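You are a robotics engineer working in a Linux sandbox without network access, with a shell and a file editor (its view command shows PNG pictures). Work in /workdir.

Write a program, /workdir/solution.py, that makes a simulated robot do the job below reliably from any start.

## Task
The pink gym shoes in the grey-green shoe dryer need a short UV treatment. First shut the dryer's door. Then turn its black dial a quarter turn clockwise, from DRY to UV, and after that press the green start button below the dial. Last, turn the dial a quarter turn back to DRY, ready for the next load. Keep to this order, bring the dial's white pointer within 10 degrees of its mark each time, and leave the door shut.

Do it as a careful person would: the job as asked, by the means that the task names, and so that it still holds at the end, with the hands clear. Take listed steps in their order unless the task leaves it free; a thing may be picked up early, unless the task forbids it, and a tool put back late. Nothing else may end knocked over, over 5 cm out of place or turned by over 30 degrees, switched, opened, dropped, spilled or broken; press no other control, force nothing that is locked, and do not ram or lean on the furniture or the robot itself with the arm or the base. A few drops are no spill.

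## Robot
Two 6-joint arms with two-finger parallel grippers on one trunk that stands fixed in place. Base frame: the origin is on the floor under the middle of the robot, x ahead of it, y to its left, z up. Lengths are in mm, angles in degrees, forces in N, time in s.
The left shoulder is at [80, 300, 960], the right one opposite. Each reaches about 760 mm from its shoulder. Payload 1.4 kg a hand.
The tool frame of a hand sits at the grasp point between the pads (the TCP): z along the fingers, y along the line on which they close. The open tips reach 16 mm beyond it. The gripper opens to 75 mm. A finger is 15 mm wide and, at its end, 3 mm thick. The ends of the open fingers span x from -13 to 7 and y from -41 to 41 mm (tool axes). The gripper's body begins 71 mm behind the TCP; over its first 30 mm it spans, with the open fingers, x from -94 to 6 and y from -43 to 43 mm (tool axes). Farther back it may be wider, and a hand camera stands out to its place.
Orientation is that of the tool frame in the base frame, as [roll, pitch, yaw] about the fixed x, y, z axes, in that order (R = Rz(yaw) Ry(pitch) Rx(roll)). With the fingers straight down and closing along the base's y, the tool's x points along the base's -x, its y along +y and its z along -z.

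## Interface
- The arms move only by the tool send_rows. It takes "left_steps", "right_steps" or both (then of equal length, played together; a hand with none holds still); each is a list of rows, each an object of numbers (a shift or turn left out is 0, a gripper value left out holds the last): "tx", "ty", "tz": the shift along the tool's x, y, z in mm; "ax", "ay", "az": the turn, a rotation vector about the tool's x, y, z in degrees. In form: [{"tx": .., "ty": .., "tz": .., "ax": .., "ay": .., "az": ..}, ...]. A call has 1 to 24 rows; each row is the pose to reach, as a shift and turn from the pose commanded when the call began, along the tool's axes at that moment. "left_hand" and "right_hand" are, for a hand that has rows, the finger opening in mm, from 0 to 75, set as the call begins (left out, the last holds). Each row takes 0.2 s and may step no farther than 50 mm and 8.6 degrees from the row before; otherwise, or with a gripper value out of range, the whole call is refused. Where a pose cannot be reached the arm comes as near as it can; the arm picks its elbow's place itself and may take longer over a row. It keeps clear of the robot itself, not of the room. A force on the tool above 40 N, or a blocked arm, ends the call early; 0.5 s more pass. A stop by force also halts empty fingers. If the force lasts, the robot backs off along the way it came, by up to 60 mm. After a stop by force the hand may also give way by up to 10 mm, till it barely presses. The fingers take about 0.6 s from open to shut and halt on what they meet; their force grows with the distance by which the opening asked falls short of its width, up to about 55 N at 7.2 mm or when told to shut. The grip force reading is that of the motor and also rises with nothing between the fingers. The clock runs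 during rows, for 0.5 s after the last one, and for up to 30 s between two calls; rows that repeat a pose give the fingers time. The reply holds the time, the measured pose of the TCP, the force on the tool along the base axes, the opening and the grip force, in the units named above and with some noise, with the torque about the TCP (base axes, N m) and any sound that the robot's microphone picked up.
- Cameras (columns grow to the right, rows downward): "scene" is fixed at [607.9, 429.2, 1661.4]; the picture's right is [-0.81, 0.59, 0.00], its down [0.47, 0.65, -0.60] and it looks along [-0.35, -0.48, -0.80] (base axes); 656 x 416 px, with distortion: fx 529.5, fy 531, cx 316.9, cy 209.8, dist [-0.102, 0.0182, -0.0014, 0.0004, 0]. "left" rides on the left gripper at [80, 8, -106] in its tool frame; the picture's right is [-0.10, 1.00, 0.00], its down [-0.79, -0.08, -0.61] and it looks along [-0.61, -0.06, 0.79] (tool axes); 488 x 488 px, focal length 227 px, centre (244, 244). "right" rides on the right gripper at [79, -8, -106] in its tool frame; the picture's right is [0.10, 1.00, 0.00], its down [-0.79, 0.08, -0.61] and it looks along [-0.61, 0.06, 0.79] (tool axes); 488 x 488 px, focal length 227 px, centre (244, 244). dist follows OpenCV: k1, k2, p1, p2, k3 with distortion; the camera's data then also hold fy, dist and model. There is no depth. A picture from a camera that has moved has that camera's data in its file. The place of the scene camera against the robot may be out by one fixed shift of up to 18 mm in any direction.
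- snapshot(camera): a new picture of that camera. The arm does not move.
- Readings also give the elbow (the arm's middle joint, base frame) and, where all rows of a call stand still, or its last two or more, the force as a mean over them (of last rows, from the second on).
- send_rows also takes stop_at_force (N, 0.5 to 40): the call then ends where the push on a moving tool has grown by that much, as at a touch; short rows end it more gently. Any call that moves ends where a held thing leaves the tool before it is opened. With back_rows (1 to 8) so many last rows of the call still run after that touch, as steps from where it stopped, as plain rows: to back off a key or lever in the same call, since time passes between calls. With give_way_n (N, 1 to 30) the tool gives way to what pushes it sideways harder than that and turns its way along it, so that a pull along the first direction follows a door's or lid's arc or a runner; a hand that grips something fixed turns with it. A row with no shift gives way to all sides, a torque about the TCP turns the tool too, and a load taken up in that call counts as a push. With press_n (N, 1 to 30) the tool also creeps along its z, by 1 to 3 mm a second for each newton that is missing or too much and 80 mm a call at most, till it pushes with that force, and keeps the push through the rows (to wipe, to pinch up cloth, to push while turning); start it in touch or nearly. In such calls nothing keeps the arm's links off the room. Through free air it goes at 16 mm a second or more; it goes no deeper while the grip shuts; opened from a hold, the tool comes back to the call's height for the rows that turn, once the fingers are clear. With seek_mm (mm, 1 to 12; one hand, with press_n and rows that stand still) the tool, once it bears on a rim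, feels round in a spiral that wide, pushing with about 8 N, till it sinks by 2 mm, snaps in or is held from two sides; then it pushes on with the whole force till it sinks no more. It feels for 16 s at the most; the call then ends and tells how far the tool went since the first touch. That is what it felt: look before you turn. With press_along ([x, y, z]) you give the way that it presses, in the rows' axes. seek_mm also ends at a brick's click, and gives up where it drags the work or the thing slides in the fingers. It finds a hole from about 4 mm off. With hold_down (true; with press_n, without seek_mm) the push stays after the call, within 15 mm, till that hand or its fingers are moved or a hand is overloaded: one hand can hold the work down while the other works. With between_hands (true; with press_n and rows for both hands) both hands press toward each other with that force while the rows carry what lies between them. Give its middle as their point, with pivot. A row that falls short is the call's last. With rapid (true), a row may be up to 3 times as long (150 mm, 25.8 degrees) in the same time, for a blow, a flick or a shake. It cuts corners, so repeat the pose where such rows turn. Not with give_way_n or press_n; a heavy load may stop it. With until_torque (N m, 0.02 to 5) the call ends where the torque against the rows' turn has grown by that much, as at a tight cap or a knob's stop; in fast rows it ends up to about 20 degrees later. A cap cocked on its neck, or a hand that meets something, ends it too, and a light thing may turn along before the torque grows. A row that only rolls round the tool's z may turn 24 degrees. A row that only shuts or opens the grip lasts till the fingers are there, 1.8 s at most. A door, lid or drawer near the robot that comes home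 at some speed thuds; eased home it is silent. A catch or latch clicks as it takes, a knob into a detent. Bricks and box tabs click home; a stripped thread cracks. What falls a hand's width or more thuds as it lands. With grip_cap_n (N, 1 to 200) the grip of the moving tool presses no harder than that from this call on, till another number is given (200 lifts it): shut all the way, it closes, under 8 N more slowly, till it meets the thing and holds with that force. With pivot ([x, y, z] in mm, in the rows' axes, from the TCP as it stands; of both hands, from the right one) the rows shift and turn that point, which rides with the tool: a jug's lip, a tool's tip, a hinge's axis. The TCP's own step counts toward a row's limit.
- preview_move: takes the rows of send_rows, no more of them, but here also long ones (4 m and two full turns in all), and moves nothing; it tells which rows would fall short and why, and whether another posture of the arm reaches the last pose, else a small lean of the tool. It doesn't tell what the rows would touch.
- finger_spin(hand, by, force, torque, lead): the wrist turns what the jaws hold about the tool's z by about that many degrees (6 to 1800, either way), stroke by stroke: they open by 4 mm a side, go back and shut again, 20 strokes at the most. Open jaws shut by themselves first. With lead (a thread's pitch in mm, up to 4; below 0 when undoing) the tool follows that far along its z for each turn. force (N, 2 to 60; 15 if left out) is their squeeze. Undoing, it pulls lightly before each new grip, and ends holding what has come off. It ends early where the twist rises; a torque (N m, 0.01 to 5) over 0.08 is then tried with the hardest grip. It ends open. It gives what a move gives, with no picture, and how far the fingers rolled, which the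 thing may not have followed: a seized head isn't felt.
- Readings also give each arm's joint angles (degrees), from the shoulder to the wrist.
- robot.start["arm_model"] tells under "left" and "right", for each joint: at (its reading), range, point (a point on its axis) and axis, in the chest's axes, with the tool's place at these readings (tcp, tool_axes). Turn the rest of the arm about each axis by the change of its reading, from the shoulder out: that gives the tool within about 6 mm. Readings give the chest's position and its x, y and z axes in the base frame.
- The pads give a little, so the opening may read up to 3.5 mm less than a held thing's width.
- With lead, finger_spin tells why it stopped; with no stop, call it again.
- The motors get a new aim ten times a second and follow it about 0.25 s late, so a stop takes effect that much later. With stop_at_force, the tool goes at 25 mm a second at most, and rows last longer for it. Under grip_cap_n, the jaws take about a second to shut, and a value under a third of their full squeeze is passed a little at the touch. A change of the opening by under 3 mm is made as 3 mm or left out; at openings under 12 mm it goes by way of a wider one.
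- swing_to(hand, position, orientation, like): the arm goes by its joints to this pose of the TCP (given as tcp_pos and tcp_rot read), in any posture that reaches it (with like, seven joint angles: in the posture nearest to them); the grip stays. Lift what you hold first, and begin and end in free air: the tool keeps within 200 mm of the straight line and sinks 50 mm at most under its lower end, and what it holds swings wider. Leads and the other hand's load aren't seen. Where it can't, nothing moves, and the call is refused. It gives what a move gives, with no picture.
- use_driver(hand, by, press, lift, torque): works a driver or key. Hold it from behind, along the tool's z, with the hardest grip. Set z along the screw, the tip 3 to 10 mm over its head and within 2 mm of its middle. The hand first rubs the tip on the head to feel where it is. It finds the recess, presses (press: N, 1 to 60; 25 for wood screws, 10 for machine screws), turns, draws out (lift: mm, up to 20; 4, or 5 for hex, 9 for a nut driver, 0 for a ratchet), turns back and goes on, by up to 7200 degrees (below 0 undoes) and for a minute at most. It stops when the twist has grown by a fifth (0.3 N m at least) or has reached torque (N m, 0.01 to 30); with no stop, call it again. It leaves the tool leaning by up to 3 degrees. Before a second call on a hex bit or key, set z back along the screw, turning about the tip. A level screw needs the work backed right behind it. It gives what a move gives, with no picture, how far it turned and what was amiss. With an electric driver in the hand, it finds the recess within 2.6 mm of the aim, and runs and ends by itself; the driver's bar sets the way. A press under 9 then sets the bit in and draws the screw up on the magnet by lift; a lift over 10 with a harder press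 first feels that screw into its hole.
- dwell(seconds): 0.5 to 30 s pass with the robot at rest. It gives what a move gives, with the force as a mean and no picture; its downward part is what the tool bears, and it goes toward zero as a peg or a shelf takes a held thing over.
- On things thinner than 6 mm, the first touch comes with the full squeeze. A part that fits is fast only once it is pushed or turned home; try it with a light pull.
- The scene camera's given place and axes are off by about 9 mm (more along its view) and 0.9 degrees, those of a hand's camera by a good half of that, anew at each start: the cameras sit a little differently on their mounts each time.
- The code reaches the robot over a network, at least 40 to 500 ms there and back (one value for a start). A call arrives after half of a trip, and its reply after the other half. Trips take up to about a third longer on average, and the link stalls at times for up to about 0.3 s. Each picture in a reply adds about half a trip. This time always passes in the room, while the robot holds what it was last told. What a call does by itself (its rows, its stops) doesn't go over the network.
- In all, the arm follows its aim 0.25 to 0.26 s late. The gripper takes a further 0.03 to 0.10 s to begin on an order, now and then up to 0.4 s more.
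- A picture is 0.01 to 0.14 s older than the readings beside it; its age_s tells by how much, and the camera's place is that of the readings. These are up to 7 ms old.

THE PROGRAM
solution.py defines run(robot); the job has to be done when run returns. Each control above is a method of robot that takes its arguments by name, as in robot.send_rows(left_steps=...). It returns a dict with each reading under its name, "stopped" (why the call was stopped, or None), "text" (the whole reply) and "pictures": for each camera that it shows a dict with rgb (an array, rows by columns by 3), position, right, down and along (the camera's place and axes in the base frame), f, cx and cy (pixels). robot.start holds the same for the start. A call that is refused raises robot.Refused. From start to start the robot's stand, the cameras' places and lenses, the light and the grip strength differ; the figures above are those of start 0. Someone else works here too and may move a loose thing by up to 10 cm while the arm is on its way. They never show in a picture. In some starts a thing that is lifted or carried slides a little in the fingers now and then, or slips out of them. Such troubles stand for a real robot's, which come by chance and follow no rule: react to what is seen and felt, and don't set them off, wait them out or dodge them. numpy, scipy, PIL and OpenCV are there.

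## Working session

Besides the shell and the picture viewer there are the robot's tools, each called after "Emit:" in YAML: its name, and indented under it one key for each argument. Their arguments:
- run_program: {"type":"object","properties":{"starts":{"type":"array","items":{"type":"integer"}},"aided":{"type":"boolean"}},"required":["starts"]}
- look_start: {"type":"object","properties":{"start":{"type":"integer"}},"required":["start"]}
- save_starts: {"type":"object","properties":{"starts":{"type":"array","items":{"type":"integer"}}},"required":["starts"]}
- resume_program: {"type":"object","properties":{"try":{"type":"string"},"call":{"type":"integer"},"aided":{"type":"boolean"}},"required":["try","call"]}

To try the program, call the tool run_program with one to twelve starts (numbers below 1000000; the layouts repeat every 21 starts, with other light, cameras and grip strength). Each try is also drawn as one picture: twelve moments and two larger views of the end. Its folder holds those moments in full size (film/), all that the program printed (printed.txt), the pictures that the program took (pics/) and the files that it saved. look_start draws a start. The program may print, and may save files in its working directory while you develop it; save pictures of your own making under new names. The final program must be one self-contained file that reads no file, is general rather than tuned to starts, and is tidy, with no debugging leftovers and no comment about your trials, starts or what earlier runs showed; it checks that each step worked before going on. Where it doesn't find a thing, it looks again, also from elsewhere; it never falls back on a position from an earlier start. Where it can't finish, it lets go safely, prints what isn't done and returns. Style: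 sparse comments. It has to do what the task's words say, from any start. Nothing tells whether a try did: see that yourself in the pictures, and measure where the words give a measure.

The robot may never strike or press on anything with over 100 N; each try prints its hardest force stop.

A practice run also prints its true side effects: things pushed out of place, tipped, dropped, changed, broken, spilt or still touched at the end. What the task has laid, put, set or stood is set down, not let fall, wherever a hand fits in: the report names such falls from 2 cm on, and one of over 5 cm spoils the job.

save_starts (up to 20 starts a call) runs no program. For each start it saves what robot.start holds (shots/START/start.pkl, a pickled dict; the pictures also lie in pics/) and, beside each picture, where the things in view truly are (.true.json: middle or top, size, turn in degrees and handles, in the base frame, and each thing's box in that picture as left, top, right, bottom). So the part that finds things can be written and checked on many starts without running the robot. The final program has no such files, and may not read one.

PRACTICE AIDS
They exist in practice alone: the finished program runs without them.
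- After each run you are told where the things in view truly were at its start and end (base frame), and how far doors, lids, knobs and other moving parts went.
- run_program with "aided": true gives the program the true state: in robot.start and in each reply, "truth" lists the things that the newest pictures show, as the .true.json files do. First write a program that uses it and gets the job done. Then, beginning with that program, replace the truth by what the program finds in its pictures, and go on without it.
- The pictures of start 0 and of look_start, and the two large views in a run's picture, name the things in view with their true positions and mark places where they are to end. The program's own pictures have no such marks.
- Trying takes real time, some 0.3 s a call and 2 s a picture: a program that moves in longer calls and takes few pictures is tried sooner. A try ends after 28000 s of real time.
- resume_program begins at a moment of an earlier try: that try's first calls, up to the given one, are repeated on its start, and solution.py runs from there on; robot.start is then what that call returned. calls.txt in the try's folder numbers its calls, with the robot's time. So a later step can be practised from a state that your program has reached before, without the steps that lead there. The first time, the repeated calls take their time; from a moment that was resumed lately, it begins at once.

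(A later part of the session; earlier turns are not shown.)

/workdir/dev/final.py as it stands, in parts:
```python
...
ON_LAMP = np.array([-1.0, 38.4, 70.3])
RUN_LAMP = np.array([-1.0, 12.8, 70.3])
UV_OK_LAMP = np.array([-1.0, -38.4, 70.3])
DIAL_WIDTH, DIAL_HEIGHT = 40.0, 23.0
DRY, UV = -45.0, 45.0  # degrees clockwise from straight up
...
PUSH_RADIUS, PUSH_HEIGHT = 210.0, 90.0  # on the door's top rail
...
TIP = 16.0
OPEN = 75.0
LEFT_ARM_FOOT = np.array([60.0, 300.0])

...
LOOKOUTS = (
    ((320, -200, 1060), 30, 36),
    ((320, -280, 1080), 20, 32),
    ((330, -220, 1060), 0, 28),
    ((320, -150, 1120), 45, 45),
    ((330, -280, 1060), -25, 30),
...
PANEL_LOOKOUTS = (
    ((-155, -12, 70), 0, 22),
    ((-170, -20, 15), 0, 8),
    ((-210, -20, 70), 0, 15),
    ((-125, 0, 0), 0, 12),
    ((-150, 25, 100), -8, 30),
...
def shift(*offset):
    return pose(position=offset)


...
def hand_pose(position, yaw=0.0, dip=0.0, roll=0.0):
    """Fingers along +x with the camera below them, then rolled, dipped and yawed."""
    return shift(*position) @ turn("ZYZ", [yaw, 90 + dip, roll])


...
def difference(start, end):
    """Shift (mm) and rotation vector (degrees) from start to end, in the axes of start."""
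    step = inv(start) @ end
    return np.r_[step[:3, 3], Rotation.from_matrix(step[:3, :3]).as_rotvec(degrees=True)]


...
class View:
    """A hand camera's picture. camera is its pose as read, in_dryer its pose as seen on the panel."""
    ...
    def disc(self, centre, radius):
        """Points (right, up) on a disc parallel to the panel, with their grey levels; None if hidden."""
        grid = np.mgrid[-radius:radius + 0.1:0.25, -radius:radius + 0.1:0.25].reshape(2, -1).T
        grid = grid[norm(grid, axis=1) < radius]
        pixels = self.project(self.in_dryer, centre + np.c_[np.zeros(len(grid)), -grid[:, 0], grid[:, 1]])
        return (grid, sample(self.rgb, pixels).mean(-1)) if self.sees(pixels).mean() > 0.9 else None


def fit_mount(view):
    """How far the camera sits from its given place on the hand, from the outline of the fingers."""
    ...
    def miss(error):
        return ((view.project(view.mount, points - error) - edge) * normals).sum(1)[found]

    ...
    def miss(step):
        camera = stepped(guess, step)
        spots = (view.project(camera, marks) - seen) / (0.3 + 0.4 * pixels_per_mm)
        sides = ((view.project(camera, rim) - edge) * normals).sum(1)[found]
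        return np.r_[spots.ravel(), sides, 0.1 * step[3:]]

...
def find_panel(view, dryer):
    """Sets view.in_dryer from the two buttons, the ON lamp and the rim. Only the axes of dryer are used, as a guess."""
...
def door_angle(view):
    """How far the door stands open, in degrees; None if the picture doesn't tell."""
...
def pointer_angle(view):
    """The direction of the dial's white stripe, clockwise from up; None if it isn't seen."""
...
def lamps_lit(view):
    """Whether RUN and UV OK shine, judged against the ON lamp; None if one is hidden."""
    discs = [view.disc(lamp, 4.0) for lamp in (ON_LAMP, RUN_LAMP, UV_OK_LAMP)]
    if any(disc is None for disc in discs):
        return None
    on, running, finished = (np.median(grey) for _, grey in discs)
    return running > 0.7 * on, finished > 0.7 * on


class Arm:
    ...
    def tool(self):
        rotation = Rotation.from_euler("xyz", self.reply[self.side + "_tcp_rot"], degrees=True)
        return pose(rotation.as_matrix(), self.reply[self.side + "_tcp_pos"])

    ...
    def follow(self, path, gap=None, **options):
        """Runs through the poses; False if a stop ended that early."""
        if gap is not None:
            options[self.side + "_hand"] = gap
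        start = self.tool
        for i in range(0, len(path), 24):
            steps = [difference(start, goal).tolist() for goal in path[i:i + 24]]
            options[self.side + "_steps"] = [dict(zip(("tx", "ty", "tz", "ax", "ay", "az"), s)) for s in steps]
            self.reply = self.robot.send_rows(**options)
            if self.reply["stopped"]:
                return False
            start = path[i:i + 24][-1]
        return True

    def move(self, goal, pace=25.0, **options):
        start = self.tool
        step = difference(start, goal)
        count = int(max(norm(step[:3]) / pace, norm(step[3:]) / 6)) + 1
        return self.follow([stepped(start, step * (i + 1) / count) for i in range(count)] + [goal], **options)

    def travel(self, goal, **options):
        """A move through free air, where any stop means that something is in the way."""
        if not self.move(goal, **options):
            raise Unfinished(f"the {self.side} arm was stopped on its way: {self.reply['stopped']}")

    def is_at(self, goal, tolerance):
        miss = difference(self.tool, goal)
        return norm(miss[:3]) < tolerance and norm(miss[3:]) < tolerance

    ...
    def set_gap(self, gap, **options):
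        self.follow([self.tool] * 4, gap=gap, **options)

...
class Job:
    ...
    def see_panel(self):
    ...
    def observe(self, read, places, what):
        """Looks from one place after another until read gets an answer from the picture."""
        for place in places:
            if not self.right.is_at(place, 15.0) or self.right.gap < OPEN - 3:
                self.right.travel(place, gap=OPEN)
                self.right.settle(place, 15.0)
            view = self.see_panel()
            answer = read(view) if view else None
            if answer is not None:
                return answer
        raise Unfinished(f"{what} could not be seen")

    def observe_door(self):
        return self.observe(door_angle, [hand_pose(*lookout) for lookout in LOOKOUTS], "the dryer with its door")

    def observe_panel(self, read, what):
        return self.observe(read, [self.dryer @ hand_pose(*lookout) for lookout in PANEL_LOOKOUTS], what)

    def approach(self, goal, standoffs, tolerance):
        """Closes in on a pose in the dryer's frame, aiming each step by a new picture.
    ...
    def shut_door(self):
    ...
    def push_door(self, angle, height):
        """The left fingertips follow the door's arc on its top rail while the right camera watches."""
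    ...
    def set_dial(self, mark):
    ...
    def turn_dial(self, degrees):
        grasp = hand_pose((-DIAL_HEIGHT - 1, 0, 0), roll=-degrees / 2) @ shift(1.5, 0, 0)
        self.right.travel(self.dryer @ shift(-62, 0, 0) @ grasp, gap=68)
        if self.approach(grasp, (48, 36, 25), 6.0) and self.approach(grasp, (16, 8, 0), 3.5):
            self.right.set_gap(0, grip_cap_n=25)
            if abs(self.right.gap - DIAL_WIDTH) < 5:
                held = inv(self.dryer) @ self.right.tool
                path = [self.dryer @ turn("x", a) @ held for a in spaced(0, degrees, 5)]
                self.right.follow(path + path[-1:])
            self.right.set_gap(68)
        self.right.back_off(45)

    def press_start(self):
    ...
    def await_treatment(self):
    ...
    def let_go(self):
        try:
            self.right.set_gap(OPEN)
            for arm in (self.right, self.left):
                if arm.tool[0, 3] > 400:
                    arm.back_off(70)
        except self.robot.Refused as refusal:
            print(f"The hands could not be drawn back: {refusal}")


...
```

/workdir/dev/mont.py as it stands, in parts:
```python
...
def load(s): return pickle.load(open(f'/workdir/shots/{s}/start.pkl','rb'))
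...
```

```bash
cd /workdir && cat > dev/t9.py <<'E'
from final import *
import pickle,glob,sys
from multiprocessing import Pool
def one(f):
    out=[]
    for i,e in enumerate(pickle.load(open(f,'rb'))):
        if not e['tag'].startswith('observe_panel'): continue
        v=View(e['picture'],e['tool'],e['gap'],e['err'])
        if not find_panel(v,np.eye(4)): out.append('nf'); continue
        d=[v.disc(l,4.) for l in (ON_LAMP,RUN_LAMP,UV_OK_LAMP)]
        if any(x is None for x in d): out.append('hid'); continue
        on,r,u=(np.median(g) for _,g in d); face=v.disc(np.array([-DIAL_HEIGHT, 0, 0]), 17.5)[1]
        out.append(f"{on:.0f}:{r/on:.2f}/{u/on:.2f}({face.max()/(1.3*np.median(face)+5):.1f})")
    return f.split('/')[1]+' '+' '.join(out)
if __name__=='__main__':
    with Pool(2) as p: print('\n'.join(p.map(one,sorted(glob.glob(sys.argv[1]+'/log.pkl')))))
E
OMP_NUM_THREADS=1 python dev/t9.py 'runs/00[567]_*'
```

```text
005_start1 250:0.20/0.21(2.6) 243:0.18/0.21(2.6) 243:0.85/0.20(2.6) 235:0.86/0.20(2.6) 240:0.86/0.20(2.6) 224:0.18/0.87(2.6) 246:0.19/0.88(2.6) 233:0.18/0.87(2.6)
005_start5 245:0.19/0.21(2.5) 249:0.20/0.22(2.7) 253:0.87/0.22(2.7) 253:0.88/0.23(2.7) 249:0.20/0.89(2.7) 249:0.20/0.89(2.7) 248:0.20/0.89(2.7)
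005_start9 hid 237:0.19/0.19(2.8) 231:0.85/0.21(2.7) 253:0.86/0.21(2.7) 243:0.85/0.20(2.7) 233:0.19/0.87(2.7) 254:0.19/0.87(2.7) 254:0.20/0.87(2.7)
006_start10 254:0.22/0.24(2.5) 254:0.23/0.24(2.4) 253:0.88/0.23(2.4) 254:0.88/0.23(2.5) 252:0.88/0.24(2.4) 240:0.22/0.90(2.5) 246:0.22/0.89(2.5) 254:0.22/0.91(2.4)
006_start11 253:0.19/0.21(2.7) 254:0.21/0.22(2.4) 252:0.86/0.21(2.5) 253:0.87/0.21(2.4) 249:0.19/0.87(2.5) 249:0.19/0.87(2.5) 254:0.20/0.89(2.5)
006_start12 251:0.21/0.23(2.3) hid hid nf hid hid
006_start13 201:0.17/0.19(2.9) 210:0.18/0.20(2.8) 202:0.85/0.20(2.9) 204:0.85/0.20(2.9) 208:0.85/0.19(2.8) 203:0.17/0.87(2.8) 207:0.17/0.87(2.8) 199:0.17/0.87(2.9)
006_start14 229:0.19/0.20(2.5) 233:0.18/0.20(2.6) 248:0.85/0.21(2.6) 232:0.85/0.20(2.6) 225:0.85/0.20(2.6) 231:0.19/0.88(2.6) 233:0.19/0.87(2.6) 245:0.18/0.87(2.5)
006_start15 254:0.23/0.23(2.5) 241:0.21/0.22(2.5) 254:0.91/0.24(2.5) 250:0.88/0.23(2.5) 254:0.89/0.23(2.5) 254:0.22/0.90(2.6) 252:0.21/0.90(2.6) 239:0.21/0.90(2.6)
006_start2 251:0.19/0.21(2.8) 232:0.19/0.21(2.6) 236:0.86/0.21(2.6) 253:0.86/0.21(2.6) 251:0.85/0.22(2.6) 243:0.19/0.87(2.6) 242:0.20/0.87(2.6) 212:0.19/0.87(2.7)
006_start3 255:0.22/0.24(2.5) 254:0.24/0.25(2.4) 254:0.92/0.25(2.4) 254:0.90/0.24(2.4) 254:0.91/0.24(2.4) 255:0.23/0.93(2.4) 254:0.22/0.91(2.4) 250:0.21/0.90(2.4)
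006_start4 249:0.19/0.21(2.5) 247:0.19/0.21(2.7) 254:0.89/0.23(2.7) 252:0.88/0.21(2.6) 254:0.21/0.91(2.6) 251:0.20/0.88(2.6) 252:0.20/0.88(2.6)
006_start6 255:0.19/0.21(2.7) 255:0.20/0.22(2.5) 242:0.86/0.20(2.6) 255:0.89/0.22(2.5) 255:0.87/0.21(2.6) 252:0.19/0.87(2.6) 254:0.21/0.90(2.5) 255:0.21/0.91(2.5)
006_start7 254:0.20/0.23(2.4) 255:0.21/0.24(2.7) 254:0.90/0.24(2.6) 255:0.88/0.22(2.7) 254:0.86/0.22(2.7) 253:0.20/0.89(2.7) 255:0.22/0.92(2.6) 254:0.20/0.89(2.7)
006_start8 255:0.19/0.21(2.6) 254:0.19/0.21(2.6) 254:0.87/0.22(2.7) 255:0.92/0.23(2.6) 254:0.86/0.21(2.6) 254:0.21/0.92(2.6) 254:0.21/0.92(2.6) 255:0.21/0.92(2.6)
007_start11 251:0.21/0.22(2.9) 235:0.20/0.21(2.6) 254:0.87/0.23(2.6) 254:0.89/0.23(2.9) 254:0.21/0.89(2.7) 253:0.21/0.88(2.7) 246:0.19/0.87(2.7)
007_start12 250:0.20/0.21(2.7) 249:0.20/0.21(2.9) 244:0.85/0.21(2.9) 254:0.21/0.92(2.9) 250:0.20/0.88(2.9) 252:0.21/0.90(3.0)
007_start13 199:0.17/0.20(3.3) 201:0.18/0.20(3.0) 203:0.85/0.19(3.1) 207:0.85/0.20(3.1) 202:0.85/0.19(3.1) 214:0.18/0.87(3.1) 204:0.18/0.87(3.0) 217:0.17/0.87(3.2)
007_start2 255:0.20/0.23(3.0) 253:0.20/0.22(2.8) 249:0.86/0.22(2.9) 228:0.86/0.21(2.9) 244:0.18/0.87(2.9) 238:0.19/0.87(2.9) 252:0.20/0.88(2.8)
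007_start3 249:0.22/0.24(2.8) 254:0.23/0.25(2.6) 254:0.91/0.26(2.6) 254:0.91/0.25(2.8) 255:0.26/0.95(2.8) 244:0.22/0.90(2.8) 253:0.22/0.90(2.6)
007_start4 253:0.20/0.24(2.8) 254:0.21/0.24(3.1) 250:0.86/0.22(3.1) 252:0.87/0.22(3.1) 252:0.20/0.88(3.0) 253:0.21/0.89(3.0) 244:0.19/0.87(3.1)
```

```bash
cd /workdir && python - <<'E'
s=open('dev/final.py').read()
def rep(a,b):
    global s
    assert s.count(a)==1,(s.count(a),a)
    s=s.replace(a,b)
rep('running > 0.7 * on, finished > 0.7 * on','running > 0.55 * on, finished > 0.55 * on')
rep('norm(miss[3:]) < tolerance','norm(miss[3:]) < min(tolerance, 8.0)')
rep('''        start = self.tool
        for back in (8, 18, distance):
            self.move(start @ shift(0, 0, -back), pace=15.0)
''','''        """Draws back in growing steps and a little upward, as the hand sinks when the arm reverses."""
        start = shift(0, 0, 5) @ self.tool
        for back in (3, 7, 14, distance):
            self.move(start @ shift(0, 0, -back), pace=15.0)
''')
rep('if not self.right.is_at(place, 15.0) or','if not self.right.is_at(place, 30.0) or')
rep('OPEN = 75.0\n','OPEN, ROUND_DIAL = 75.0, 68.0  # finger openings; the second keeps clear of the buttons\n')
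rep('grasp, gap=68)','grasp, gap=ROUND_DIAL)')
rep('self.right.set_gap(68)','self.right.set_gap(ROUND_DIAL)')
rep('''            self.right.set_gap(OPEN)
            for arm''','''            if self.right.gap > DIAL_WIDTH / 2:
                self.right.set_gap(ROUND_DIAL)
            for arm''')
open('dev/final.py','w').write(s)
E
cat dev/final.py dev/wrap.py > solution.py
cat > dev/t10.py <<'E'
from final import *
import pickle,glob,sys
from multiprocessing import Pool
def spoil(p,rng):
    gain=np.exp(rng.uniform(np.log(.5),np.log(1.7))); cast=np.exp(rng.uniform(-.15,.15,3)); blur=rng.uniform(.3,1.3); noise=rng.uniform(0,6)
    im=cv2.GaussianBlur(p['rgb'].astype('f4'),(0,0),blur)*gain*cast+rng.normal(0,noise,p['rgb'].shape)
    return dict(p,rgb=np.clip(im,0,255).astype(np.uint8)),f"gain {gain:.2f} cast {cast.round(2)} blur {blur:.1f} noise {noise:.1f}"
def one(f):
    rng=np.random.default_rng(abs(hash(f))%1000); out=[]; n=0
    log=pickle.load(open(f,'rb'))
    for i,e in enumerate(log):
        p,d=spoil(e['picture'],rng); n+=1
        if i==0:
            m=fit_mount(View(p,e['tool'],e['gap'],np.zeros(3)))
            if m is None or norm(m-log[1]['err'])>1.5: out.append(f"{f} mount {m} {log[1]['err']} {d}")
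            continue
        v0=View(e['picture'],e['tool'],e['gap'],e['err']); v=View(p,e['tool'],e['gap'],e['err'])
        if not find_panel(v0,np.eye(4)): continue
        if not find_panel(v,np.eye(4)): out.append(f"{f} {i} {e['tag']} NF {d}"); continue
        dd=difference(inv(v0.in_dryer),inv(v.in_dryer))
        if norm(dd[:3])>(8 if 'door' in e['tag'] else 2): out.append(f"{f} {i} {e['tag']} pose {dd.round(1)} {d}")
        if 'door' in e['tag']:
            a,b=door_angle(v0),door_angle(v)
            if b is None or abs(a-b)>2.2: out.append(f"{f} {i} door {a} {b} {d}")
        if e['tag'].startswith('observe_panel'):
            a,b=pointer_angle(v0),pointer_angle(v)
            if b is None or abs(a-b)>2: out.append(f"{f} {i} ptr {a} {b} {d}")
            if lamps_lit(v0)!=lamps_lit(v): out.append(f"{f} {i} lamps {d}")
    return '\n'.join(out+[f'{f} {n}'])
if __name__=='__main__':
    with Pool(2) as p: print('\n'.join(p.map(one,sorted(glob.glob(sys.argv[1]+'/log.pkl')))))
E
OMP_NUM_THREADS=1 timeout 560 python dev/t10.py 'runs/007_*'
```

```text
runs/007_start11/log.pkl 29
runs/007_start12/log.pkl 28
runs/007_start13/log.pkl 30
runs/007_start2/log.pkl 29
runs/007_start3/log.pkl 29
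runs/007_start4/log.pkl 29
```

Emit:
run_program:
  starts: [100,101,102,103,104,105,106,107,108,109,110,111]

```text
start 100: the program ran to its end; ended at 125 s after 90 calls; force stops 0; side effects: none; picture: runs/008_start100/film.png
truly, at the start (base frame, mm): shoe dryer door middle [577.0, 233.0, 896.0], turned to 60.0 degrees (shut 0.0, open 115.0); shoe dryer programme dial middle [743.0, -125.0, 924.0], turned to 0.0 degrees (shut 0.0, open 90.0); shoe dryer start button middle [752.0, -98.0, 860.0], slid to -0.0 (shut 0.0, open 4.0)
truly, at the end (base frame, mm): shoe dryer door middle [767.0, 134.0, 896.0], turned to -0.0 degrees (shut 0.0, open 115.0); shoe dryer programme dial middle [743.0, -125.0, 924.0], turned to -0.0 degrees (shut 0.0, open 90.0); shoe dryer start button middle [752.0, -98.0, 860.0], slid to -0.0 (shut 0.0, open 4.0)
truly, parts that move: shoe dryer door turns from 0 (shut) to 115 (open) degrees: 60 at the start, -0 to 60 on the way, -0 at the end; shoe dryer programme dial turns from 0 (shut) to 90 (open) degrees: 0 at the start, 0 to 90 on the way, -0 at the end; shoe dryer start button slides from 0 (shut) to 4 (open) mm: -0 at the start, -0 to 4 on the way, -0 at the end; shoe dryer stop button slides from 0 (shut) to 4 (open) mm: -0 at the start, -0 to -0 on the way, -0 at the end
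Done: door shut, UV treatment run, dial back on DRY.

start 101: the program ran to its end; ended at 138 s after 88 calls; force stops 0; side effects: none; picture: runs/008_start101/film.png
truly, at the start (base frame, mm): shoe dryer door middle [577.0, 233.0, 896.0], turned to 60.0 degrees (shut 0.0, open 115.0); shoe dryer programme dial middle [743.0, -125.0, 924.0], turned to 0.0 degrees (shut 0.0, open 90.0); shoe dryer start button middle [752.0, -98.0, 860.0], slid to -0.0 (shut 0.0, open 4.0); shoe dryer stop button middle [752.0, -152.0, 860.0], slid to -0.0 (shut 0.0, open 4.0); wax tin lid middle [745.0, 460.0, 744.0], turned -90.0 degrees; sponge middle [560.0, 680.0, 756.0]
truly, at the end (base frame, mm): shoe dryer door middle [767.0, 134.0, 896.0], turned to -0.0 degrees (shut 0.0, open 115.0); shoe dryer programme dial middle [743.0, -125.0, 924.0], turned to -0.0 degrees (shut 0.0, open 90.0); shoe dryer start button middle [752.0, -98.0, 860.0], slid to -0.0 (shut 0.0, open 4.0)
truly, parts that move: shoe dryer door turns from 0 (shut) to 115 (open) degrees: 60 at the start, -0 to 60 on the way, -0 at the end; shoe dryer programme dial turns from 0 (shut) to 90 (open) degrees: 0 at the start, 0 to 90 on the way, -0 at the end; shoe dryer start button slides from 0 (shut) to 4 (open) mm: -0 at the start, -0 to 4 on the way, -0 at the end; shoe dryer stop button slides from 0 (shut) to 4 (open) mm: -0 at the start, -0 to -0 on the way, -0 at the end
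Done: door shut, UV treatment run, dial back on DRY.

start 102: the program ran to its end; ended at 148 s after 88 calls; force stops 0; side effects: none; picture: runs/008_start102/film.png
truly, at the start (base frame, mm): shoe dryer door middle [577.0, 233.0, 896.0], turned to 60.0 degrees (shut 0.0, open 115.0); shoe dryer programme dial middle [743.0, -125.0, 924.0], turned to 0.0 degrees (shut 0.0, open 90.0); shoe dryer start button middle [752.0, -98.0, 860.0], slid to -0.0 (shut 0.0, open 4.0)
truly, at the end (base frame, mm): shoe dryer door middle [767.0, 134.0, 896.0], turned to -0.0 degrees (shut 0.0, open 115.0); shoe dryer programme dial middle [743.0, -125.0, 924.0], turned to 0.0 degrees (shut 0.0, open 90.0); shoe dryer start button middle [752.0, -98.0, 860.0], slid to -0.0 (shut 0.0, open 4.0)
truly, parts that move: shoe dryer door turns from 0 (shut) to 115 (open) degrees: 60 at the start, -0 to 60 on the way, -0 at the end; shoe dryer programme dial turns from 0 (shut) to 90 (open) degrees: 0 at the start, 0 to 90 on the way, 0 at the end; shoe dryer start button slides from 0 (shut) to 4 (open) mm: -0 at the start, -0 to 4 on the way, -0 at the end; shoe dryer stop button slides from 0 (shut) to 4 (open) mm: -0 at the start, -0 to -0 on the way, -0 at the end
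Done: door shut, UV treatment run, dial back on DRY.

start 103: the program ran to its end; ended at 157 s after 88 calls; force stops 0; side effects: none; picture: runs/008_start103/film.png
truly, at the start (base frame, mm): shoe dryer door middle [577.0, 233.0, 896.0], turned to 60.0 degrees (shut 0.0, open 115.0); shoe dryer programme dial middle [743.0, -125.0, 924.0], turned to 0.0 degrees (shut 0.0, open 90.0); shoe dryer start button middle [752.0, -98.0, 860.0], slid to -0.0 (shut 0.0, open 4.0)
truly, at the end (base frame, mm): shoe dryer door middle [767.0, 134.0, 896.0], turned to -0.0 degrees (shut 0.0, open 115.0); shoe dryer programme dial middle [743.0, -125.0, 924.0], turned to -0.0 degrees (shut 0.0, open 90.0); shoe dryer start button middle [752.0, -98.0, 860.0], slid to -0.0 (shut 0.0, open 4.0)
truly, parts that move: shoe dryer door turns from 0 (shut) to 115 (open) degrees: 60 at the start, -0 to 60 on the way, -0 at the end; shoe dryer programme dial turns from 0 (shut) to 90 (open) degrees: 0 at the start, 0 to 90 on the way, -0 at the end; shoe dryer start button slides from 0 (shut) to 4 (open) mm: -0 at the start, -0 to 3.5 on the way, -0 at the end; shoe dryer stop button slides from 0 (shut) to 4 (open) mm: -0 at the start, -0 to -0 on the way, -0 at the end
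Done: door shut, UV treatment run, dial back on DRY.

start 104: the program ran to its end; ended at 123 s after 90 calls; force stops 0; side effects: none; picture: runs/008_start104/film.png
truly, at the start (base frame, mm): shoe dryer door middle [577.0, 233.0, 896.0], turned to 60.0 degrees (shut 0.0, open 115.0); shoe dryer programme dial middle [743.0, -125.0, 924.0], turned to 0.0 degrees (shut 0.0, open 90.0); shoe dryer start button middle [752.0, -98.0, 860.0], slid to -0.0 (shut 0.0, open 4.0)
truly, at the end (base frame, mm): shoe dryer door middle [767.0, 134.0, 896.0], turned to -0.0 degrees (shut 0.0, open 115.0); shoe dryer programme dial middle [743.0, -125.0, 924.0], turned to -0.0 degrees (shut 0.0, open 90.0); shoe dryer start button middle [752.0, -98.0, 860.0], slid to -0.0 (shut 0.0, open 4.0)
truly, parts that move: shoe dryer door turns from 0 (shut) to 115 (open) degrees: 60 at the start, -0 to 60 on the way, -0 at the end; shoe dryer programme dial turns from 0 (shut) to 90 (open) degrees: 0 at the start, 0 to 90 on the way, -0 at the end; shoe dryer start button slides from 0 (shut) to 4 (open) mm: -0 at the start, -0 to 4 on the way, -0 at the end; shoe dryer stop button slides from 0 (shut) to 4 (open) mm: -0 at the start, -0 to -0 on the way, -0 at the end
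Done: door shut, UV treatment run, dial back on DRY.

start 105: the program ran to its end; ended at 119 s after 89 calls; force stops 0; side effects: none; picture: runs/008_start105/film.png
truly, at the start (base frame, mm): shoe dryer door middle [427.0, 183.0, 896.0], turned to 60.0 degrees (shut 0.0, open 115.0); shoe dryer programme dial middle [593.0, -175.0, 924.0], turned to 0.0 degrees (shut 0.0, open 90.0); shoe dryer start button middle [602.0, -148.0, 860.0], slid to -0.0 (shut 0.0, open 4.0); wax tin lid middle [595.0, 410.0, 744.0], turned -90.0 degrees; shoe wax tin middle [610.0, 530.0, 751.0], turned -90.0 degrees; small spray bottle middle [730.0, 420.0, 852.0], turned -160.0 degrees; sponge middle [410.0, 630.0, 756.0]; shoe dryer stop button middle [602.0, -202.0, 860.0], slid to -0.0 (shut 0.0, open 4.0); gym shoe middle [820.0, 158.0, 830.0], turned 0.0 degrees
truly, at the end (base frame, mm): shoe dryer door middle [617.0, 84.0, 896.0], turned to -0.0 degrees (shut 0.0, open 115.0); shoe dryer programme dial middle [593.0, -175.0, 924.0], turned to -0.0 degrees (shut 0.0, open 90.0); shoe dryer start button middle [602.0, -148.0, 860.0], slid to -0.0 (shut 0.0, open 4.0); shoe dryer stop button middle [602.0, -202.0, 860.0], slid to -0.0 (shut 0.0, open 4.0)
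truly, parts that move: shoe dryer door turns from 0 (shut) to 115 (open) degrees: 60 at the start, -0 to 60 on the way, -0 at the end; shoe dryer programme dial turns from 0 (shut) to 90 (open) degrees: 0 at the start, 0 to 90 on the way, -0 at the end; shoe dryer start button slides from 0 (shut) to 4 (open) mm: -0 at the start, -0 to 2.8 on the way, -0 at the end; shoe dryer stop button slides from 0 (shut) to 4 (open) mm: -0 at the start, -0 to -0 on the way, -0 at the end
Done: door shut, UV treatment run, dial back on DRY.

start 106: the program ran to its end; ended at 132 s after 90 calls; force stops 0; side effects: none; picture: runs/008_start106/film.png
truly, at the start (base frame, mm): shoe dryer door middle [577.0, 183.0, 896.0], turned to 60.0 degrees (shut 0.0, open 115.0); shoe dryer programme dial middle [743.0, -175.0, 924.0], turned to 0.0 degrees (shut 0.0, open 90.0); shoe dryer start button middle [752.0, -148.0, 860.0], slid to -0.0 (shut 0.0, open 4.0)
truly, at the end (base frame, mm): shoe dryer door middle [767.0, 84.0, 896.0], turned to -0.0 degrees (shut 0.0, open 115.0); shoe dryer programme dial middle [743.0, -175.0, 924.0], turned to -0.0 degrees (shut 0.0, open 90.0); shoe dryer start button middle [752.0, -148.0, 860.0], slid to -0.0 (shut 0.0, open 4.0)
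truly, parts that move: shoe dryer door turns from 0 (shut) to 115 (open) degrees: 60 at the start, -0 to 60 on the way, -0 at the end; shoe dryer programme dial turns from 0 (shut) to 90 (open) degrees: 0 at the start, 0 to 90 on the way, -0 at the end; shoe dryer start button slides from 0 (shut) to 4 (open) mm: -0 at the start, -0 to 4 on the way, -0 at the end; shoe dryer stop button slides from 0 (shut) to 4 (open) mm: -0 at the start, -0 to -0 on the way, -0 at the end
Done: door shut, UV treatment run, dial back on DRY.

start 107: the program ran to its end; ended at 130 s after 90 calls; force stops 0; side effects: none; picture: runs/008_start107/film.png
truly, at the start (base frame, mm): shoe dryer door middle [577.0, 233.0, 896.0], turned to 60.0 degrees (shut 0.0, open 115.0); shoe dryer programme dial middle [743.0, -125.0, 924.0], turned to 0.0 degrees (shut 0.0, open 90.0); shoe dryer start button middle [752.0, -98.0, 860.0], slid to -0.0 (shut 0.0, open 4.0)
truly, at the end (base frame, mm): shoe dryer door middle [767.0, 134.0, 896.0], turned to -0.0 degrees (shut 0.0, open 115.0); shoe dryer programme dial middle [743.0, -125.0, 924.0], turned to -0.0 degrees (shut 0.0, open 90.0); shoe dryer start button middle [752.0, -98.0, 860.0], slid to -0.0 (shut 0.0, open 4.0)
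truly, parts that move: shoe dryer door turns from 0 (shut) to 115 (open) degrees: 60 at the start, -0 to 60 on the way, -0 at the end; shoe dryer programme dial turns from 0 (shut) to 90 (open) degrees: 0 at the start, 0 to 90 on the way, -0 at the end; shoe dryer start button slides from 0 (shut) to 4 (open) mm: -0 at the start, -0 to 3.7 on the way, -0 at the end; shoe dryer stop button slides from 0 (shut) to 4 (open) mm: -0 at the start, -0 to -0 on the way, -0 at the end
Done: door shut, UV treatment run, dial back on DRY.

start 108: the program ran to its end; ended at 145 s after 89 calls; force stops 0; side effects: none; picture: runs/008_start108/film.png
truly, at the start (base frame, mm): shoe dryer door middle [427.0, 183.0, 896.0], turned to 60.0 degrees (shut 0.0, open 115.0); shoe dryer programme dial middle [593.0, -175.0, 924.0], turned to 0.0 degrees (shut 0.0, open 90.0); shoe dryer start button middle [602.0, -148.0, 860.0], slid to -0.0 (shut 0.0, open 4.0); shoe dryer stop button middle [602.0, -202.0, 860.0], slid to -0.0 (shut 0.0, open 4.0); wax tin lid middle [595.0, 410.0, 744.0], turned -90.0 degrees; sponge middle [410.0, 630.0, 756.0]
truly, at the end (base frame, mm): shoe dryer door middle [617.0, 84.0, 896.0], turned to -0.0 degrees (shut 0.0, open 115.0); shoe dryer programme dial middle [593.0, -175.0, 924.0], turned to -0.0 degrees (shut 0.0, open 90.0); shoe dryer start button middle [602.0, -148.0, 860.0], slid to -0.0 (shut 0.0, open 4.0); shoe dryer stop button middle [602.0, -202.0, 860.0], slid to -0.0 (shut 0.0, open 4.0)
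truly, parts that move: shoe dryer door turns from 0 (shut) to 115 (open) degrees: 60 at the start, -0 to 60 on the way, -0 at the end; shoe dryer programme dial turns from 0 (shut) to 90 (open) degrees: 0 at the start, 0 to 90 on the way, -0 at the end; shoe dryer start button slides from 0 (shut) to 4 (open) mm: -0 at the start, -0 to 3.4 on the way, -0 at the end; shoe dryer stop button slides from 0 (shut) to 4 (open) mm: -0 at the start, -0 to -0 on the way, -0 at the end
Done: door shut, UV treatment run, dial back on DRY.

start 109: the program ran to its end; ended at 127 s after 89 calls; force stops 0; side effects: none; picture: runs/008_start109/film.png
truly, at the start (base frame, mm): shoe dryer door middle [577.0, 183.0, 896.0], turned to 60.0 degrees (shut 0.0, open 115.0); shoe dryer programme dial middle [743.0, -175.0, 924.0], turned to 0.0 degrees (shut 0.0, open 90.0); shoe dryer start button middle [752.0, -148.0, 860.0], slid to -0.0 (shut 0.0, open 4.0)
truly, at the end (base frame, mm): shoe dryer door middle [767.0, 84.0, 896.0], turned to -0.0 degrees (shut 0.0, open 115.0); shoe dryer programme dial middle [743.0, -175.0, 924.0], turned to -0.0 degrees (shut 0.0, open 90.0); shoe dryer start button middle [752.0, -148.0, 860.0], slid to -0.0 (shut 0.0, open 4.0)
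truly, parts that move: shoe dryer door turns from 0 (shut) to 115 (open) degrees: 60 at the start, -0 to 60 on the way, -0 at the end; shoe dryer programme dial turns from 0 (shut) to 90 (open) degrees: 0 at the start, 0 to 90 on the way, -0 at the end; shoe dryer start button slides from 0 (shut) to 4 (open) mm: -0 at the start, -0 to 2.6 on the way, -0 at the end; shoe dryer stop button slides from 0 (shut) to 4 (open) mm: -0 at the start, -0 to -0 on the way, -0 at the end
Done: door shut, UV treatment run, dial back on DRY.

start 110: the program ran to its end; ended at 146 s after 87 calls; force stops 0; side effects: none; picture: runs/008_start110/film.png
truly, at the start (base frame, mm): shoe dryer door middle [577.0, 233.0, 896.0], turned to 60.0 degrees (shut 0.0, open 115.0); shoe dryer programme dial middle [743.0, -125.0, 924.0], turned to 0.0 degrees (shut 0.0, open 90.0); shoe dryer start button middle [752.0, -98.0, 860.0], slid to -0.0 (shut 0.0, open 4.0)
truly, at the end (base frame, mm): shoe dryer door middle [767.0, 134.0, 896.0], turned to -0.0 degrees (shut 0.0, open 115.0); shoe dryer programme dial middle [743.0, -125.0, 924.0], turned to -0.0 degrees (shut 0.0, open 90.0); shoe dryer start button middle [752.0, -98.0, 860.0], slid to -0.0 (shut 0.0, open 4.0)
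truly, parts that move: shoe dryer door turns from 0 (shut) to 115 (open) degrees: 60 at the start, -0 to 60 on the way, -0 at the end; shoe dryer programme dial turns from 0 (shut) to 90 (open) degrees: 0 at the start, 0 to 90 on the way, -0 at the end; shoe dryer start button slides from 0 (shut) to 4 (open) mm: -0 at the start, -0 to 4 on the way, -0 at the end; shoe dryer stop button slides from 0 (shut) to 4 (open) mm: -0 at the start, -0 to -0 on the way, -0 at the end
Done: door shut, UV treatment run, dial back on DRY.

start 111: the program ran to its end; ended at 128 s after 90 calls; force stops 0; side effects: none; picture: runs/008_start111/film.png
truly, at the start (base frame, mm): shoe dryer door middle [427.0, 183.0, 896.0], turned to 60.0 degrees (shut 0.0, open 115.0); shoe dryer programme dial middle [593.0, -175.0, 924.0], turned to 0.0 degrees (shut 0.0, open 90.0); shoe dryer start button middle [602.0, -148.0, 860.0], slid to -0.0 (shut 0.0, open 4.0); shoe dryer stop button middle [602.0, -202.0, 860.0], slid to -0.0 (shut 0.0, open 4.0); wax tin lid middle [595.0, 410.0, 744.0], turned -90.0 degrees; sponge middle [410.0, 630.0, 756.0]
truly, at the end (base frame, mm): shoe dryer door middle [617.0, 84.0, 896.0], turned to -0.0 degrees (shut 0.0, open 115.0); shoe dryer programme dial middle [593.0, -175.0, 924.0], turned to -0.0 degrees (shut 0.0, open 90.0); shoe dryer start button middle [602.0, -148.0, 860.0], slid to -0.0 (shut 0.0, open 4.0); shoe dryer stop button middle [602.0, -202.0, 860.0], slid to -0.0 (shut 0.0, open 4.0)
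truly, parts that move: shoe dryer door turns from 0 (shut) to 115 (open) degrees: 60 at the start, -0 to 60 on the way, -0 at the end; shoe dryer programme dial turns from 0 (shut) to 90 (open) degrees: 0 at the start, 0 to 90 on the way, -0 at the end; shoe dryer start button slides from 0 (shut) to 4 (open) mm: -0 at the start, -0 to 4 on the way, -0 at the end; shoe dryer stop button slides from 0 (shut) to 4 (open) mm: -0 at the start, -0 to -0 on the way, -0 at the end
Done: door shut, UV treatment run, dial back on DRY.
```

```bash
cd /workdir && grep -E "stopped|thud|short|NOT FOUND|None" runs/008*/trace.txt | sed -E 's/miss.*q5 [-0-9.]+//' | cut -c1-160; python - <<'E'
import re,glob,numpy as np
for f in sorted(glob.glob('/workdir/runs/008*/trace.txt')):
    L=open(f).read().split('\n'); F={'l':0,'r':0}; droop=[]; reads=[]
    for i,l in enumerate(L):
        m=re.match(r'  [\d.]+ (\w) n\d+ .*miss \[(.*?)\] F \[(.*?)\].* gap ([\d.]+)',l)
        if m:
            F[m[1]]=max(F[m[1]],np.linalg.norm(eval('['+m[3]+']')))
            if m[1]=='r' and ' n20 ' in l:
                droop.append(max(np.hypot(*map(float,re.search(r'miss \[(.*?)\]',x)[1].split()[:2])) for x in L[i+2:i+5]))
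        if l.startswith('READ') and 'lamps' not in l: reads.append(round(float(l.split()[-1]),1))
    print(f.split('/')[3],{k:round(float(v)) for k,v in F.items()},np.round(droop),reads,sum('click' in l for l in L))
E
```

```text
008_start100 {'l': 10, 'r': 13} [12. 19.] [60.0, 12.5, 0.0, -1.5, -44.9, 45.4, 44.6, -44.8, -0.5] 2
008_start101 {'l': 15, 'r': 13} [11. 12.] [60.5, 20.0, -1.5, 0.0, -45.1, 45.4, 45.4, -45.2, -0.5] 2
008_start102 {'l': 8, 'r': 19} [13. 12.] [60.5, 7.0, 0.0, 0.0, -45.7, 45.2, 44.8, -44.8, 0.0] 2
008_start103 {'l': 9, 'r': 10} [15. 15.] [60.5, 14.5, 0.0, -1.5, -45.2, 45.4, 45.1, -44.6, -1.5] 2
008_start104 {'l': 8, 'r': 14} [15. 10.] [60.5, 13.0, -1.5, -1.5, -45.0, 45.3, 44.7, -45.0, 0.0] 2
008_start105 {'l': 6, 'r': 7} [5. 5.] [60.5, 20.0, -1.0, -1.0, -45.3, 45.1, 45.1, -45.0, -1.0] 2
008_start106 {'l': 10, 'r': 12} [12. 16.] [60.0, 11.5, -0.5, -0.5, -45.0, 45.1, 45.2, -45.1, -0.5] 2
008_start107 {'l': 12, 'r': 12} [12. 10.] [60.5, 10.5, 0.0, 0.0, -45.3, 44.9, 45.5, -44.9, 0.0] 2
008_start108 {'l': 5, 'r': 7} [6. 6.] [61.0, 15.5, -1.5, -1.0, -44.9, 44.5, 45.1, -45.2, -1.0] 2
008_start109 {'l': 17, 'r': 10} [10. 16.] [60.0, 15.0, -0.5, -0.5, -44.8, 44.5, 44.6, -44.8, -0.5] 2
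008_start110 {'l': 13, 'r': 14} [17. 10.] [60.5, 17.0, 0.0, 0.0, -44.7, 44.4, 45.3, -45.2, 0.0] 2
008_start111 {'l': 7, 'r': 7} [5. 4.] [60.5, 20.5, -1.0, -1.0, -45.3, 45.1, 44.7, -45.1, -1.0] 2
```

View /workdir/runs/008_start105/film.png

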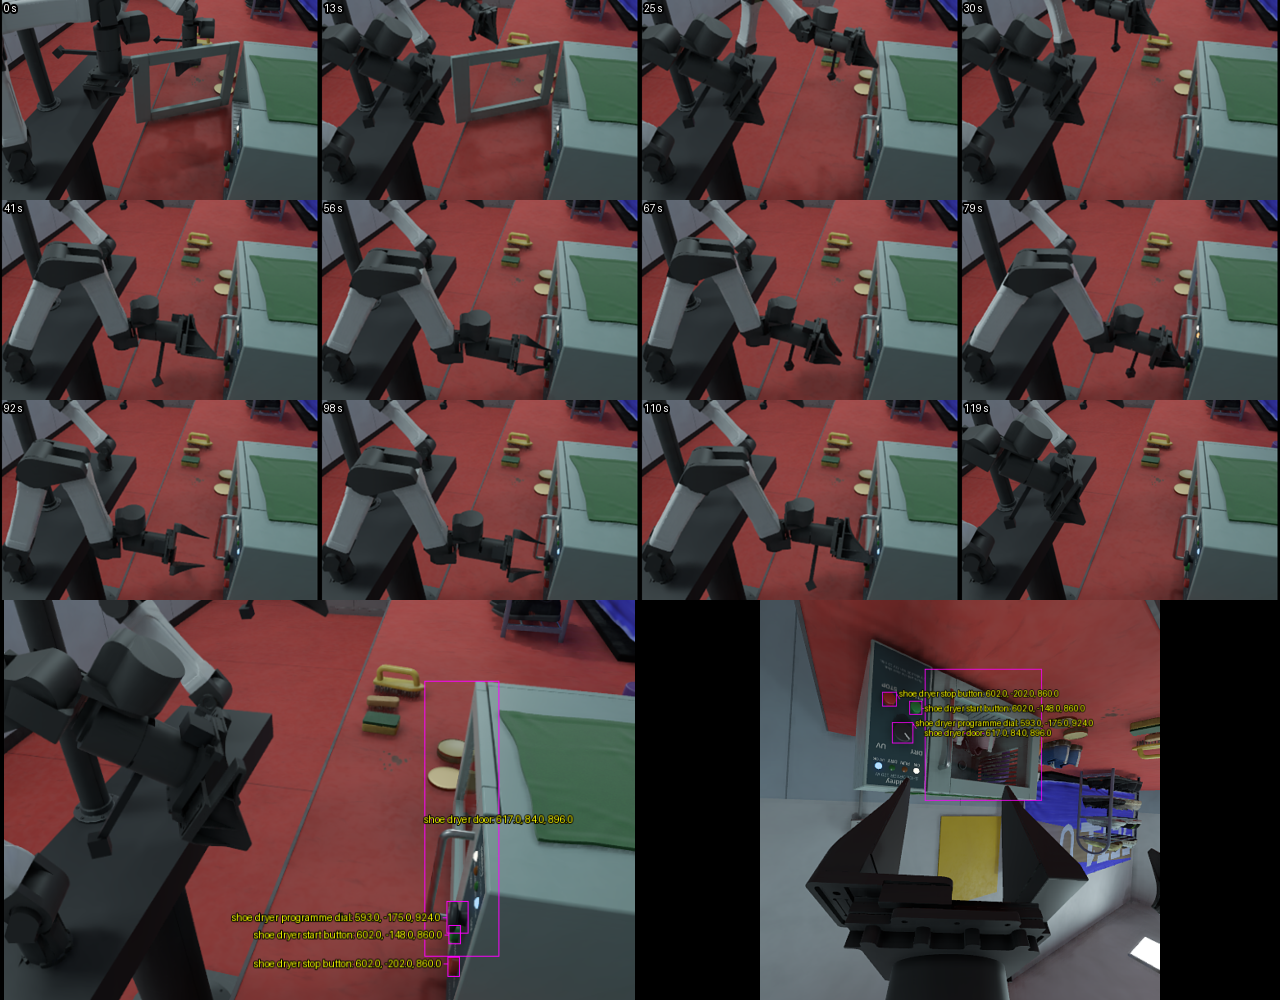

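```bash
cd /workdir && cat > dev/fault.py <<'E'


def _run(robot):
    job = Job(robot)
    for l in LOOKOUTS:
        job.right.travel(hand_pose(*l), gap=OPEN)
        v = job.see_panel()
        print('lookout', l, v and door_angle(v))
    see = job.see_panel
    job.observe_door()
    # a push that ends early
    real = globals()['door_angle']
    globals()['door_angle'] = lambda v: 0.0
    job.push_door(60, PUSH_HEIGHT)
    globals()['door_angle'] = real
    print('half shut', job.observe_door())
    job.shut_door()
    for l in PANEL_LOOKOUTS:
        job.right.travel(job.dryer @ hand_pose(*l), gap=OPEN)
        v = job.see_panel()
        print('panel', l, v and (pointer_angle(v), lamps_lit(v)))
    job.observe_panel(pointer_angle, '')
    job.turn_dial(70)
    print('part turned', job.observe_panel(pointer_angle, ''))
    job.set_dial(UV)
    push = job.push_button
    def once(touch):
        job.push_button = push
    job.push_button = once
    job.press_start()
    job.await_treatment()
    job.set_dial(DRY)
    grasp = hand_pose((-DIAL_HEIGHT - 1, 0, 0), roll=-45)
    job.right.travel(job.dryer @ shift(-62, 0, 0) @ grasp, gap=ROUND_DIAL)
    job.approach(grasp, (48, 36, 25, 16, 8, 0), 3.5)
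    job.right.set_gap(0, grip_cap_n=25)
    job.let_go()
    print('end', job.right.tool[:3, 3], job.right.gap)
E
cat dev/final.py dev/wrap.py dev/fault.py > solution.py
```

```text
(no output)
```

Emit:
run_program:
  starts: [21,22,26]
  aided: true

```text
start 21: the program ran to its end; ended at 222 s after 179 calls; force stops 0; side effects: none; picture: runs/009_start21/film.png
truly, at the start (base frame, mm): shoe dryer door middle [427.0, 183.0, 896.0], turned to 60.0 degrees (shut 0.0, open 115.0); shoe dryer programme dial middle [593.0, -175.0, 924.0], turned to 0.0 degrees (shut 0.0, open 90.0); shoe dryer start button middle [602.0, -148.0, 860.0], slid to -0.0 (shut 0.0, open 4.0); shoe dryer stop button middle [602.0, -202.0, 860.0], slid to -0.0 (shut 0.0, open 4.0); wax tin lid middle [595.0, 410.0, 744.0], turned -90.0 degrees; sponge middle [410.0, 630.0, 756.0]
truly, at the end (base frame, mm): shoe dryer door middle [617.0, 84.0, 896.0], turned to -0.0 degrees (shut 0.0, open 115.0); shoe dryer programme dial middle [593.0, -175.0, 924.0], turned to 0.3 degrees (shut 0.0, open 90.0); shoe dryer start button middle [602.0, -148.0, 860.0], slid to -0.0 (shut 0.0, open 4.0); shoe dryer stop button middle [602.0, -202.0, 860.0], slid to -0.0 (shut 0.0, open 4.0); microfibre cloth middle [821.0, 19.0, 1043.0], its own corners [[641.0, 173.0, 1043.0], [668.0, -149.0, 1044.0], [990.0, -129.0, 1043.0], [964.0, 193.0, 1045.0]], 100% lying open
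truly, parts that move: shoe dryer door turns from 0 (shut) to 115 (open) degrees: 60 at the start, -0 to 60 on the way, -0 at the end; shoe dryer programme dial turns from 0 (shut) to 90 (open) degrees: 0 at the start, 0 to 90 on the way, 0.3 at the end; shoe dryer start button slides from 0 (shut) to 4 (open) mm: -0 at the start, -0 to 3.4 on the way, -0 at the end; shoe dryer stop button slides from 0 (shut) to 4 (open) mm: -0 at the start, -0 to -0 on the way, -0 at the end; small spray bottle trigger turns from 0 (shut) to 20 (open) degrees: -0 at the start, -0 to -0 on the way, -0 at the end
lookout ((320, -200, 1060), 30, 36) 61.0
lookout ((320, -280, 1080), 20, 32) 51.0
lookout ((330, -220, 1060), 0, 28) None
lookout ((320, -150, 1120), 45, 45) 61.5
lookout ((330, -280, 1060), -25, 30) None
half shut 19.5
panel ((-155, -12, 70), 0, 22) (np.float64(-45.001854578303686), (np.False_, np.False_))
panel ((-170, -20, 15), 0, 8) (np.float64(-45.22398158261915), (np.False_, np.False_))
panel ((-210, -20, 70), 0, 15) (np.float64(-44.59218225749531), (np.False_, np.False_))
panel ((-125, 0, 0), 0, 12) (np.float64(-44.63285965926679), (np.False_, np.False_))
panel ((-150, 25, 100), -8, 30) (np.float64(-44.806831312851294), (np.False_, np.False_))
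part turned 23.887818026431617
end [ 510.6 -177.1  934.5] 67.5

start 22: the program ran to its end; ended at 260 s after 176 calls; force stops 0; side effects: none; picture: runs/009_start22/film.png
truly, at the start (base frame, mm): shoe dryer door middle [577.0, 183.0, 896.0], turned to 60.0 degrees (shut 0.0, open 115.0); shoe dryer programme dial middle [743.0, -175.0, 924.0], turned to 0.0 degrees (shut 0.0, open 90.0); shoe dryer start button middle [752.0, -148.0, 860.0], slid to -0.0 (shut 0.0, open 4.0)
truly, at the end (base frame, mm): shoe dryer door middle [767.0, 84.0, 896.0], turned to -0.0 degrees (shut 0.0, open 115.0); shoe dryer programme dial middle [743.0, -175.0, 924.0], turned to 0.0 degrees (shut 0.0, open 90.0); shoe dryer start button middle [752.0, -148.0, 860.0], slid to -0.0 (shut 0.0, open 4.0); shoe dryer stop button middle [752.0, -202.0, 860.0], slid to -0.0 (shut 0.0, open 4.0); gym shoe middle [970.0, 31.0, 830.0], turned 0.0 degrees; microfibre cloth middle [971.0, 19.0, 1043.0], its own corners [[791.0, 173.0, 1043.0], [818.0, -149.0, 1044.0], [1140.0, -129.0, 1043.0], [1114.0, 193.0, 1045.0]], 100% lying open
truly, parts that move: shoe dryer door turns from 0 (shut) to 115 (open) degrees: 60 at the start, -0 to 60 on the way, -0 at the end; shoe dryer programme dial turns from 0 (shut) to 90 (open) degrees: 0 at the start, 0 to 90 on the way, 0 at the end; shoe dryer start button slides from 0 (shut) to 4 (open) mm: -0 at the start, -0 to 2.8 on the way, -0 at the end; shoe dryer stop button slides from 0 (shut) to 4 (open) mm: -0 at the start, -0 to -0 on the way, -0 at the end
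lookout ((320, -200, 1060), 30, 36) 60.0
lookout ((320, -280, 1080), 20, 32) 60.0
lookout ((330, -220, 1060), 0, 28) None
lookout ((320, -150, 1120), 45, 45) 60.0
lookout ((330, -280, 1060), -25, 30) None
half shut 8.0
panel ((-155, -12, 70), 0, 22) (np.float64(-44.74308395157226), (np.False_, np.False_))
panel ((-170, -20, 15), 0, 8) (np.float64(-45.091802631404754), (np.False_, np.False_))
panel ((-210, -20, 70), 0, 15) (np.float64(-44.85754942446854), (np.False_, np.False_))
panel ((-125, 0, 0), 0, 12) (np.float64(-44.772887135363874), (np.False_, np.False_))
panel ((-150, 25, 100), -8, 30) (np.float64(-45.214221641295396), (np.False_, np.False_))
part turned 24.07169570467012
end [ 666.8 -171.9  925.6] 67.5

start 26: the program ran to its end; ended at 249 s after 179 calls; force stops 0; side effects: none; picture: runs/009_start26/film.png
truly, at the start (base frame, mm): shoe dryer door middle [577.0, 233.0, 896.0], turned to 60.0 degrees (shut 0.0, open 115.0); shoe dryer programme dial middle [743.0, -125.0, 924.0], turned to 0.0 degrees (shut 0.0, open 90.0); shoe dryer start button middle [752.0, -98.0, 860.0], slid to -0.0 (shut 0.0, open 4.0)
truly, at the end (base frame, mm): shoe dryer door middle [767.0, 134.0, 896.0], turned to -0.0 degrees (shut 0.0, open 115.0); shoe dryer programme dial middle [743.0, -125.0, 924.0], turned to 0.1 degrees (shut 0.0, open 90.0); shoe dryer start button middle [752.0, -98.0, 860.0], slid to -0.0 (shut 0.0, open 4.0); shoe dryer stop button middle [752.0, -152.0, 860.0], slid to -0.0 (shut 0.0, open 4.0); gym shoe middle [970.0, 81.0, 830.0], turned 0.0 degrees; microfibre cloth middle [971.0, 69.0, 1043.0], its own corners [[791.0, 223.0, 1043.0], [818.0, -99.0, 1044.0], [1140.0, -79.0, 1043.0], [1114.0, 243.0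, 1045.0]], 100% lying open
truly, parts that move: shoe dryer door turns from 0 (shut) to 115 (open) degrees: 60 at the start, -0 to 60 on the way, -0 at the end; shoe dryer programme dial turns from 0 (shut) to 90 (open) degrees: 0 at the start, 0 to 90 on the way, 0.1 at the end; shoe dryer start button slides from 0 (shut) to 4 (open) mm: -0 at the start, -0 to 4 on the way, -0 at the end; shoe dryer stop button slides from 0 (shut) to 4 (open) mm: -0 at the start, -0 to -0 on the way, -0 at the end
lookout ((320, -200, 1060), 30, 36) 60.0
lookout ((320, -280, 1080), 20, 32) 60.5
lookout ((330, -220, 1060), 0, 28) None
lookout ((320, -150, 1120), 45, 45) 60.0
lookout ((330, -280, 1060), -25, 30) None
half shut 18.5
panel ((-155, -12, 70), 0, 22) (np.float64(-44.73701440225234), (np.False_, np.False_))
panel ((-170, -20, 15), 0, 8) (np.float64(-44.957888711014284), (np.False_, np.False_))
panel ((-210, -20, 70), 0, 15) (np.float64(-45.06947067272721), (np.False_, np.False_))
panel ((-125, 0, 0), 0, 12) (np.float64(-44.94373857564399), (np.False_, np.False_))
panel ((-150, 25, 100), -8, 30) (np.float64(-45.27260462393654), (np.False_, np.False_))
part turned 24.84393889848376
end [ 680.6 -132.5  919.4] 67.8
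```

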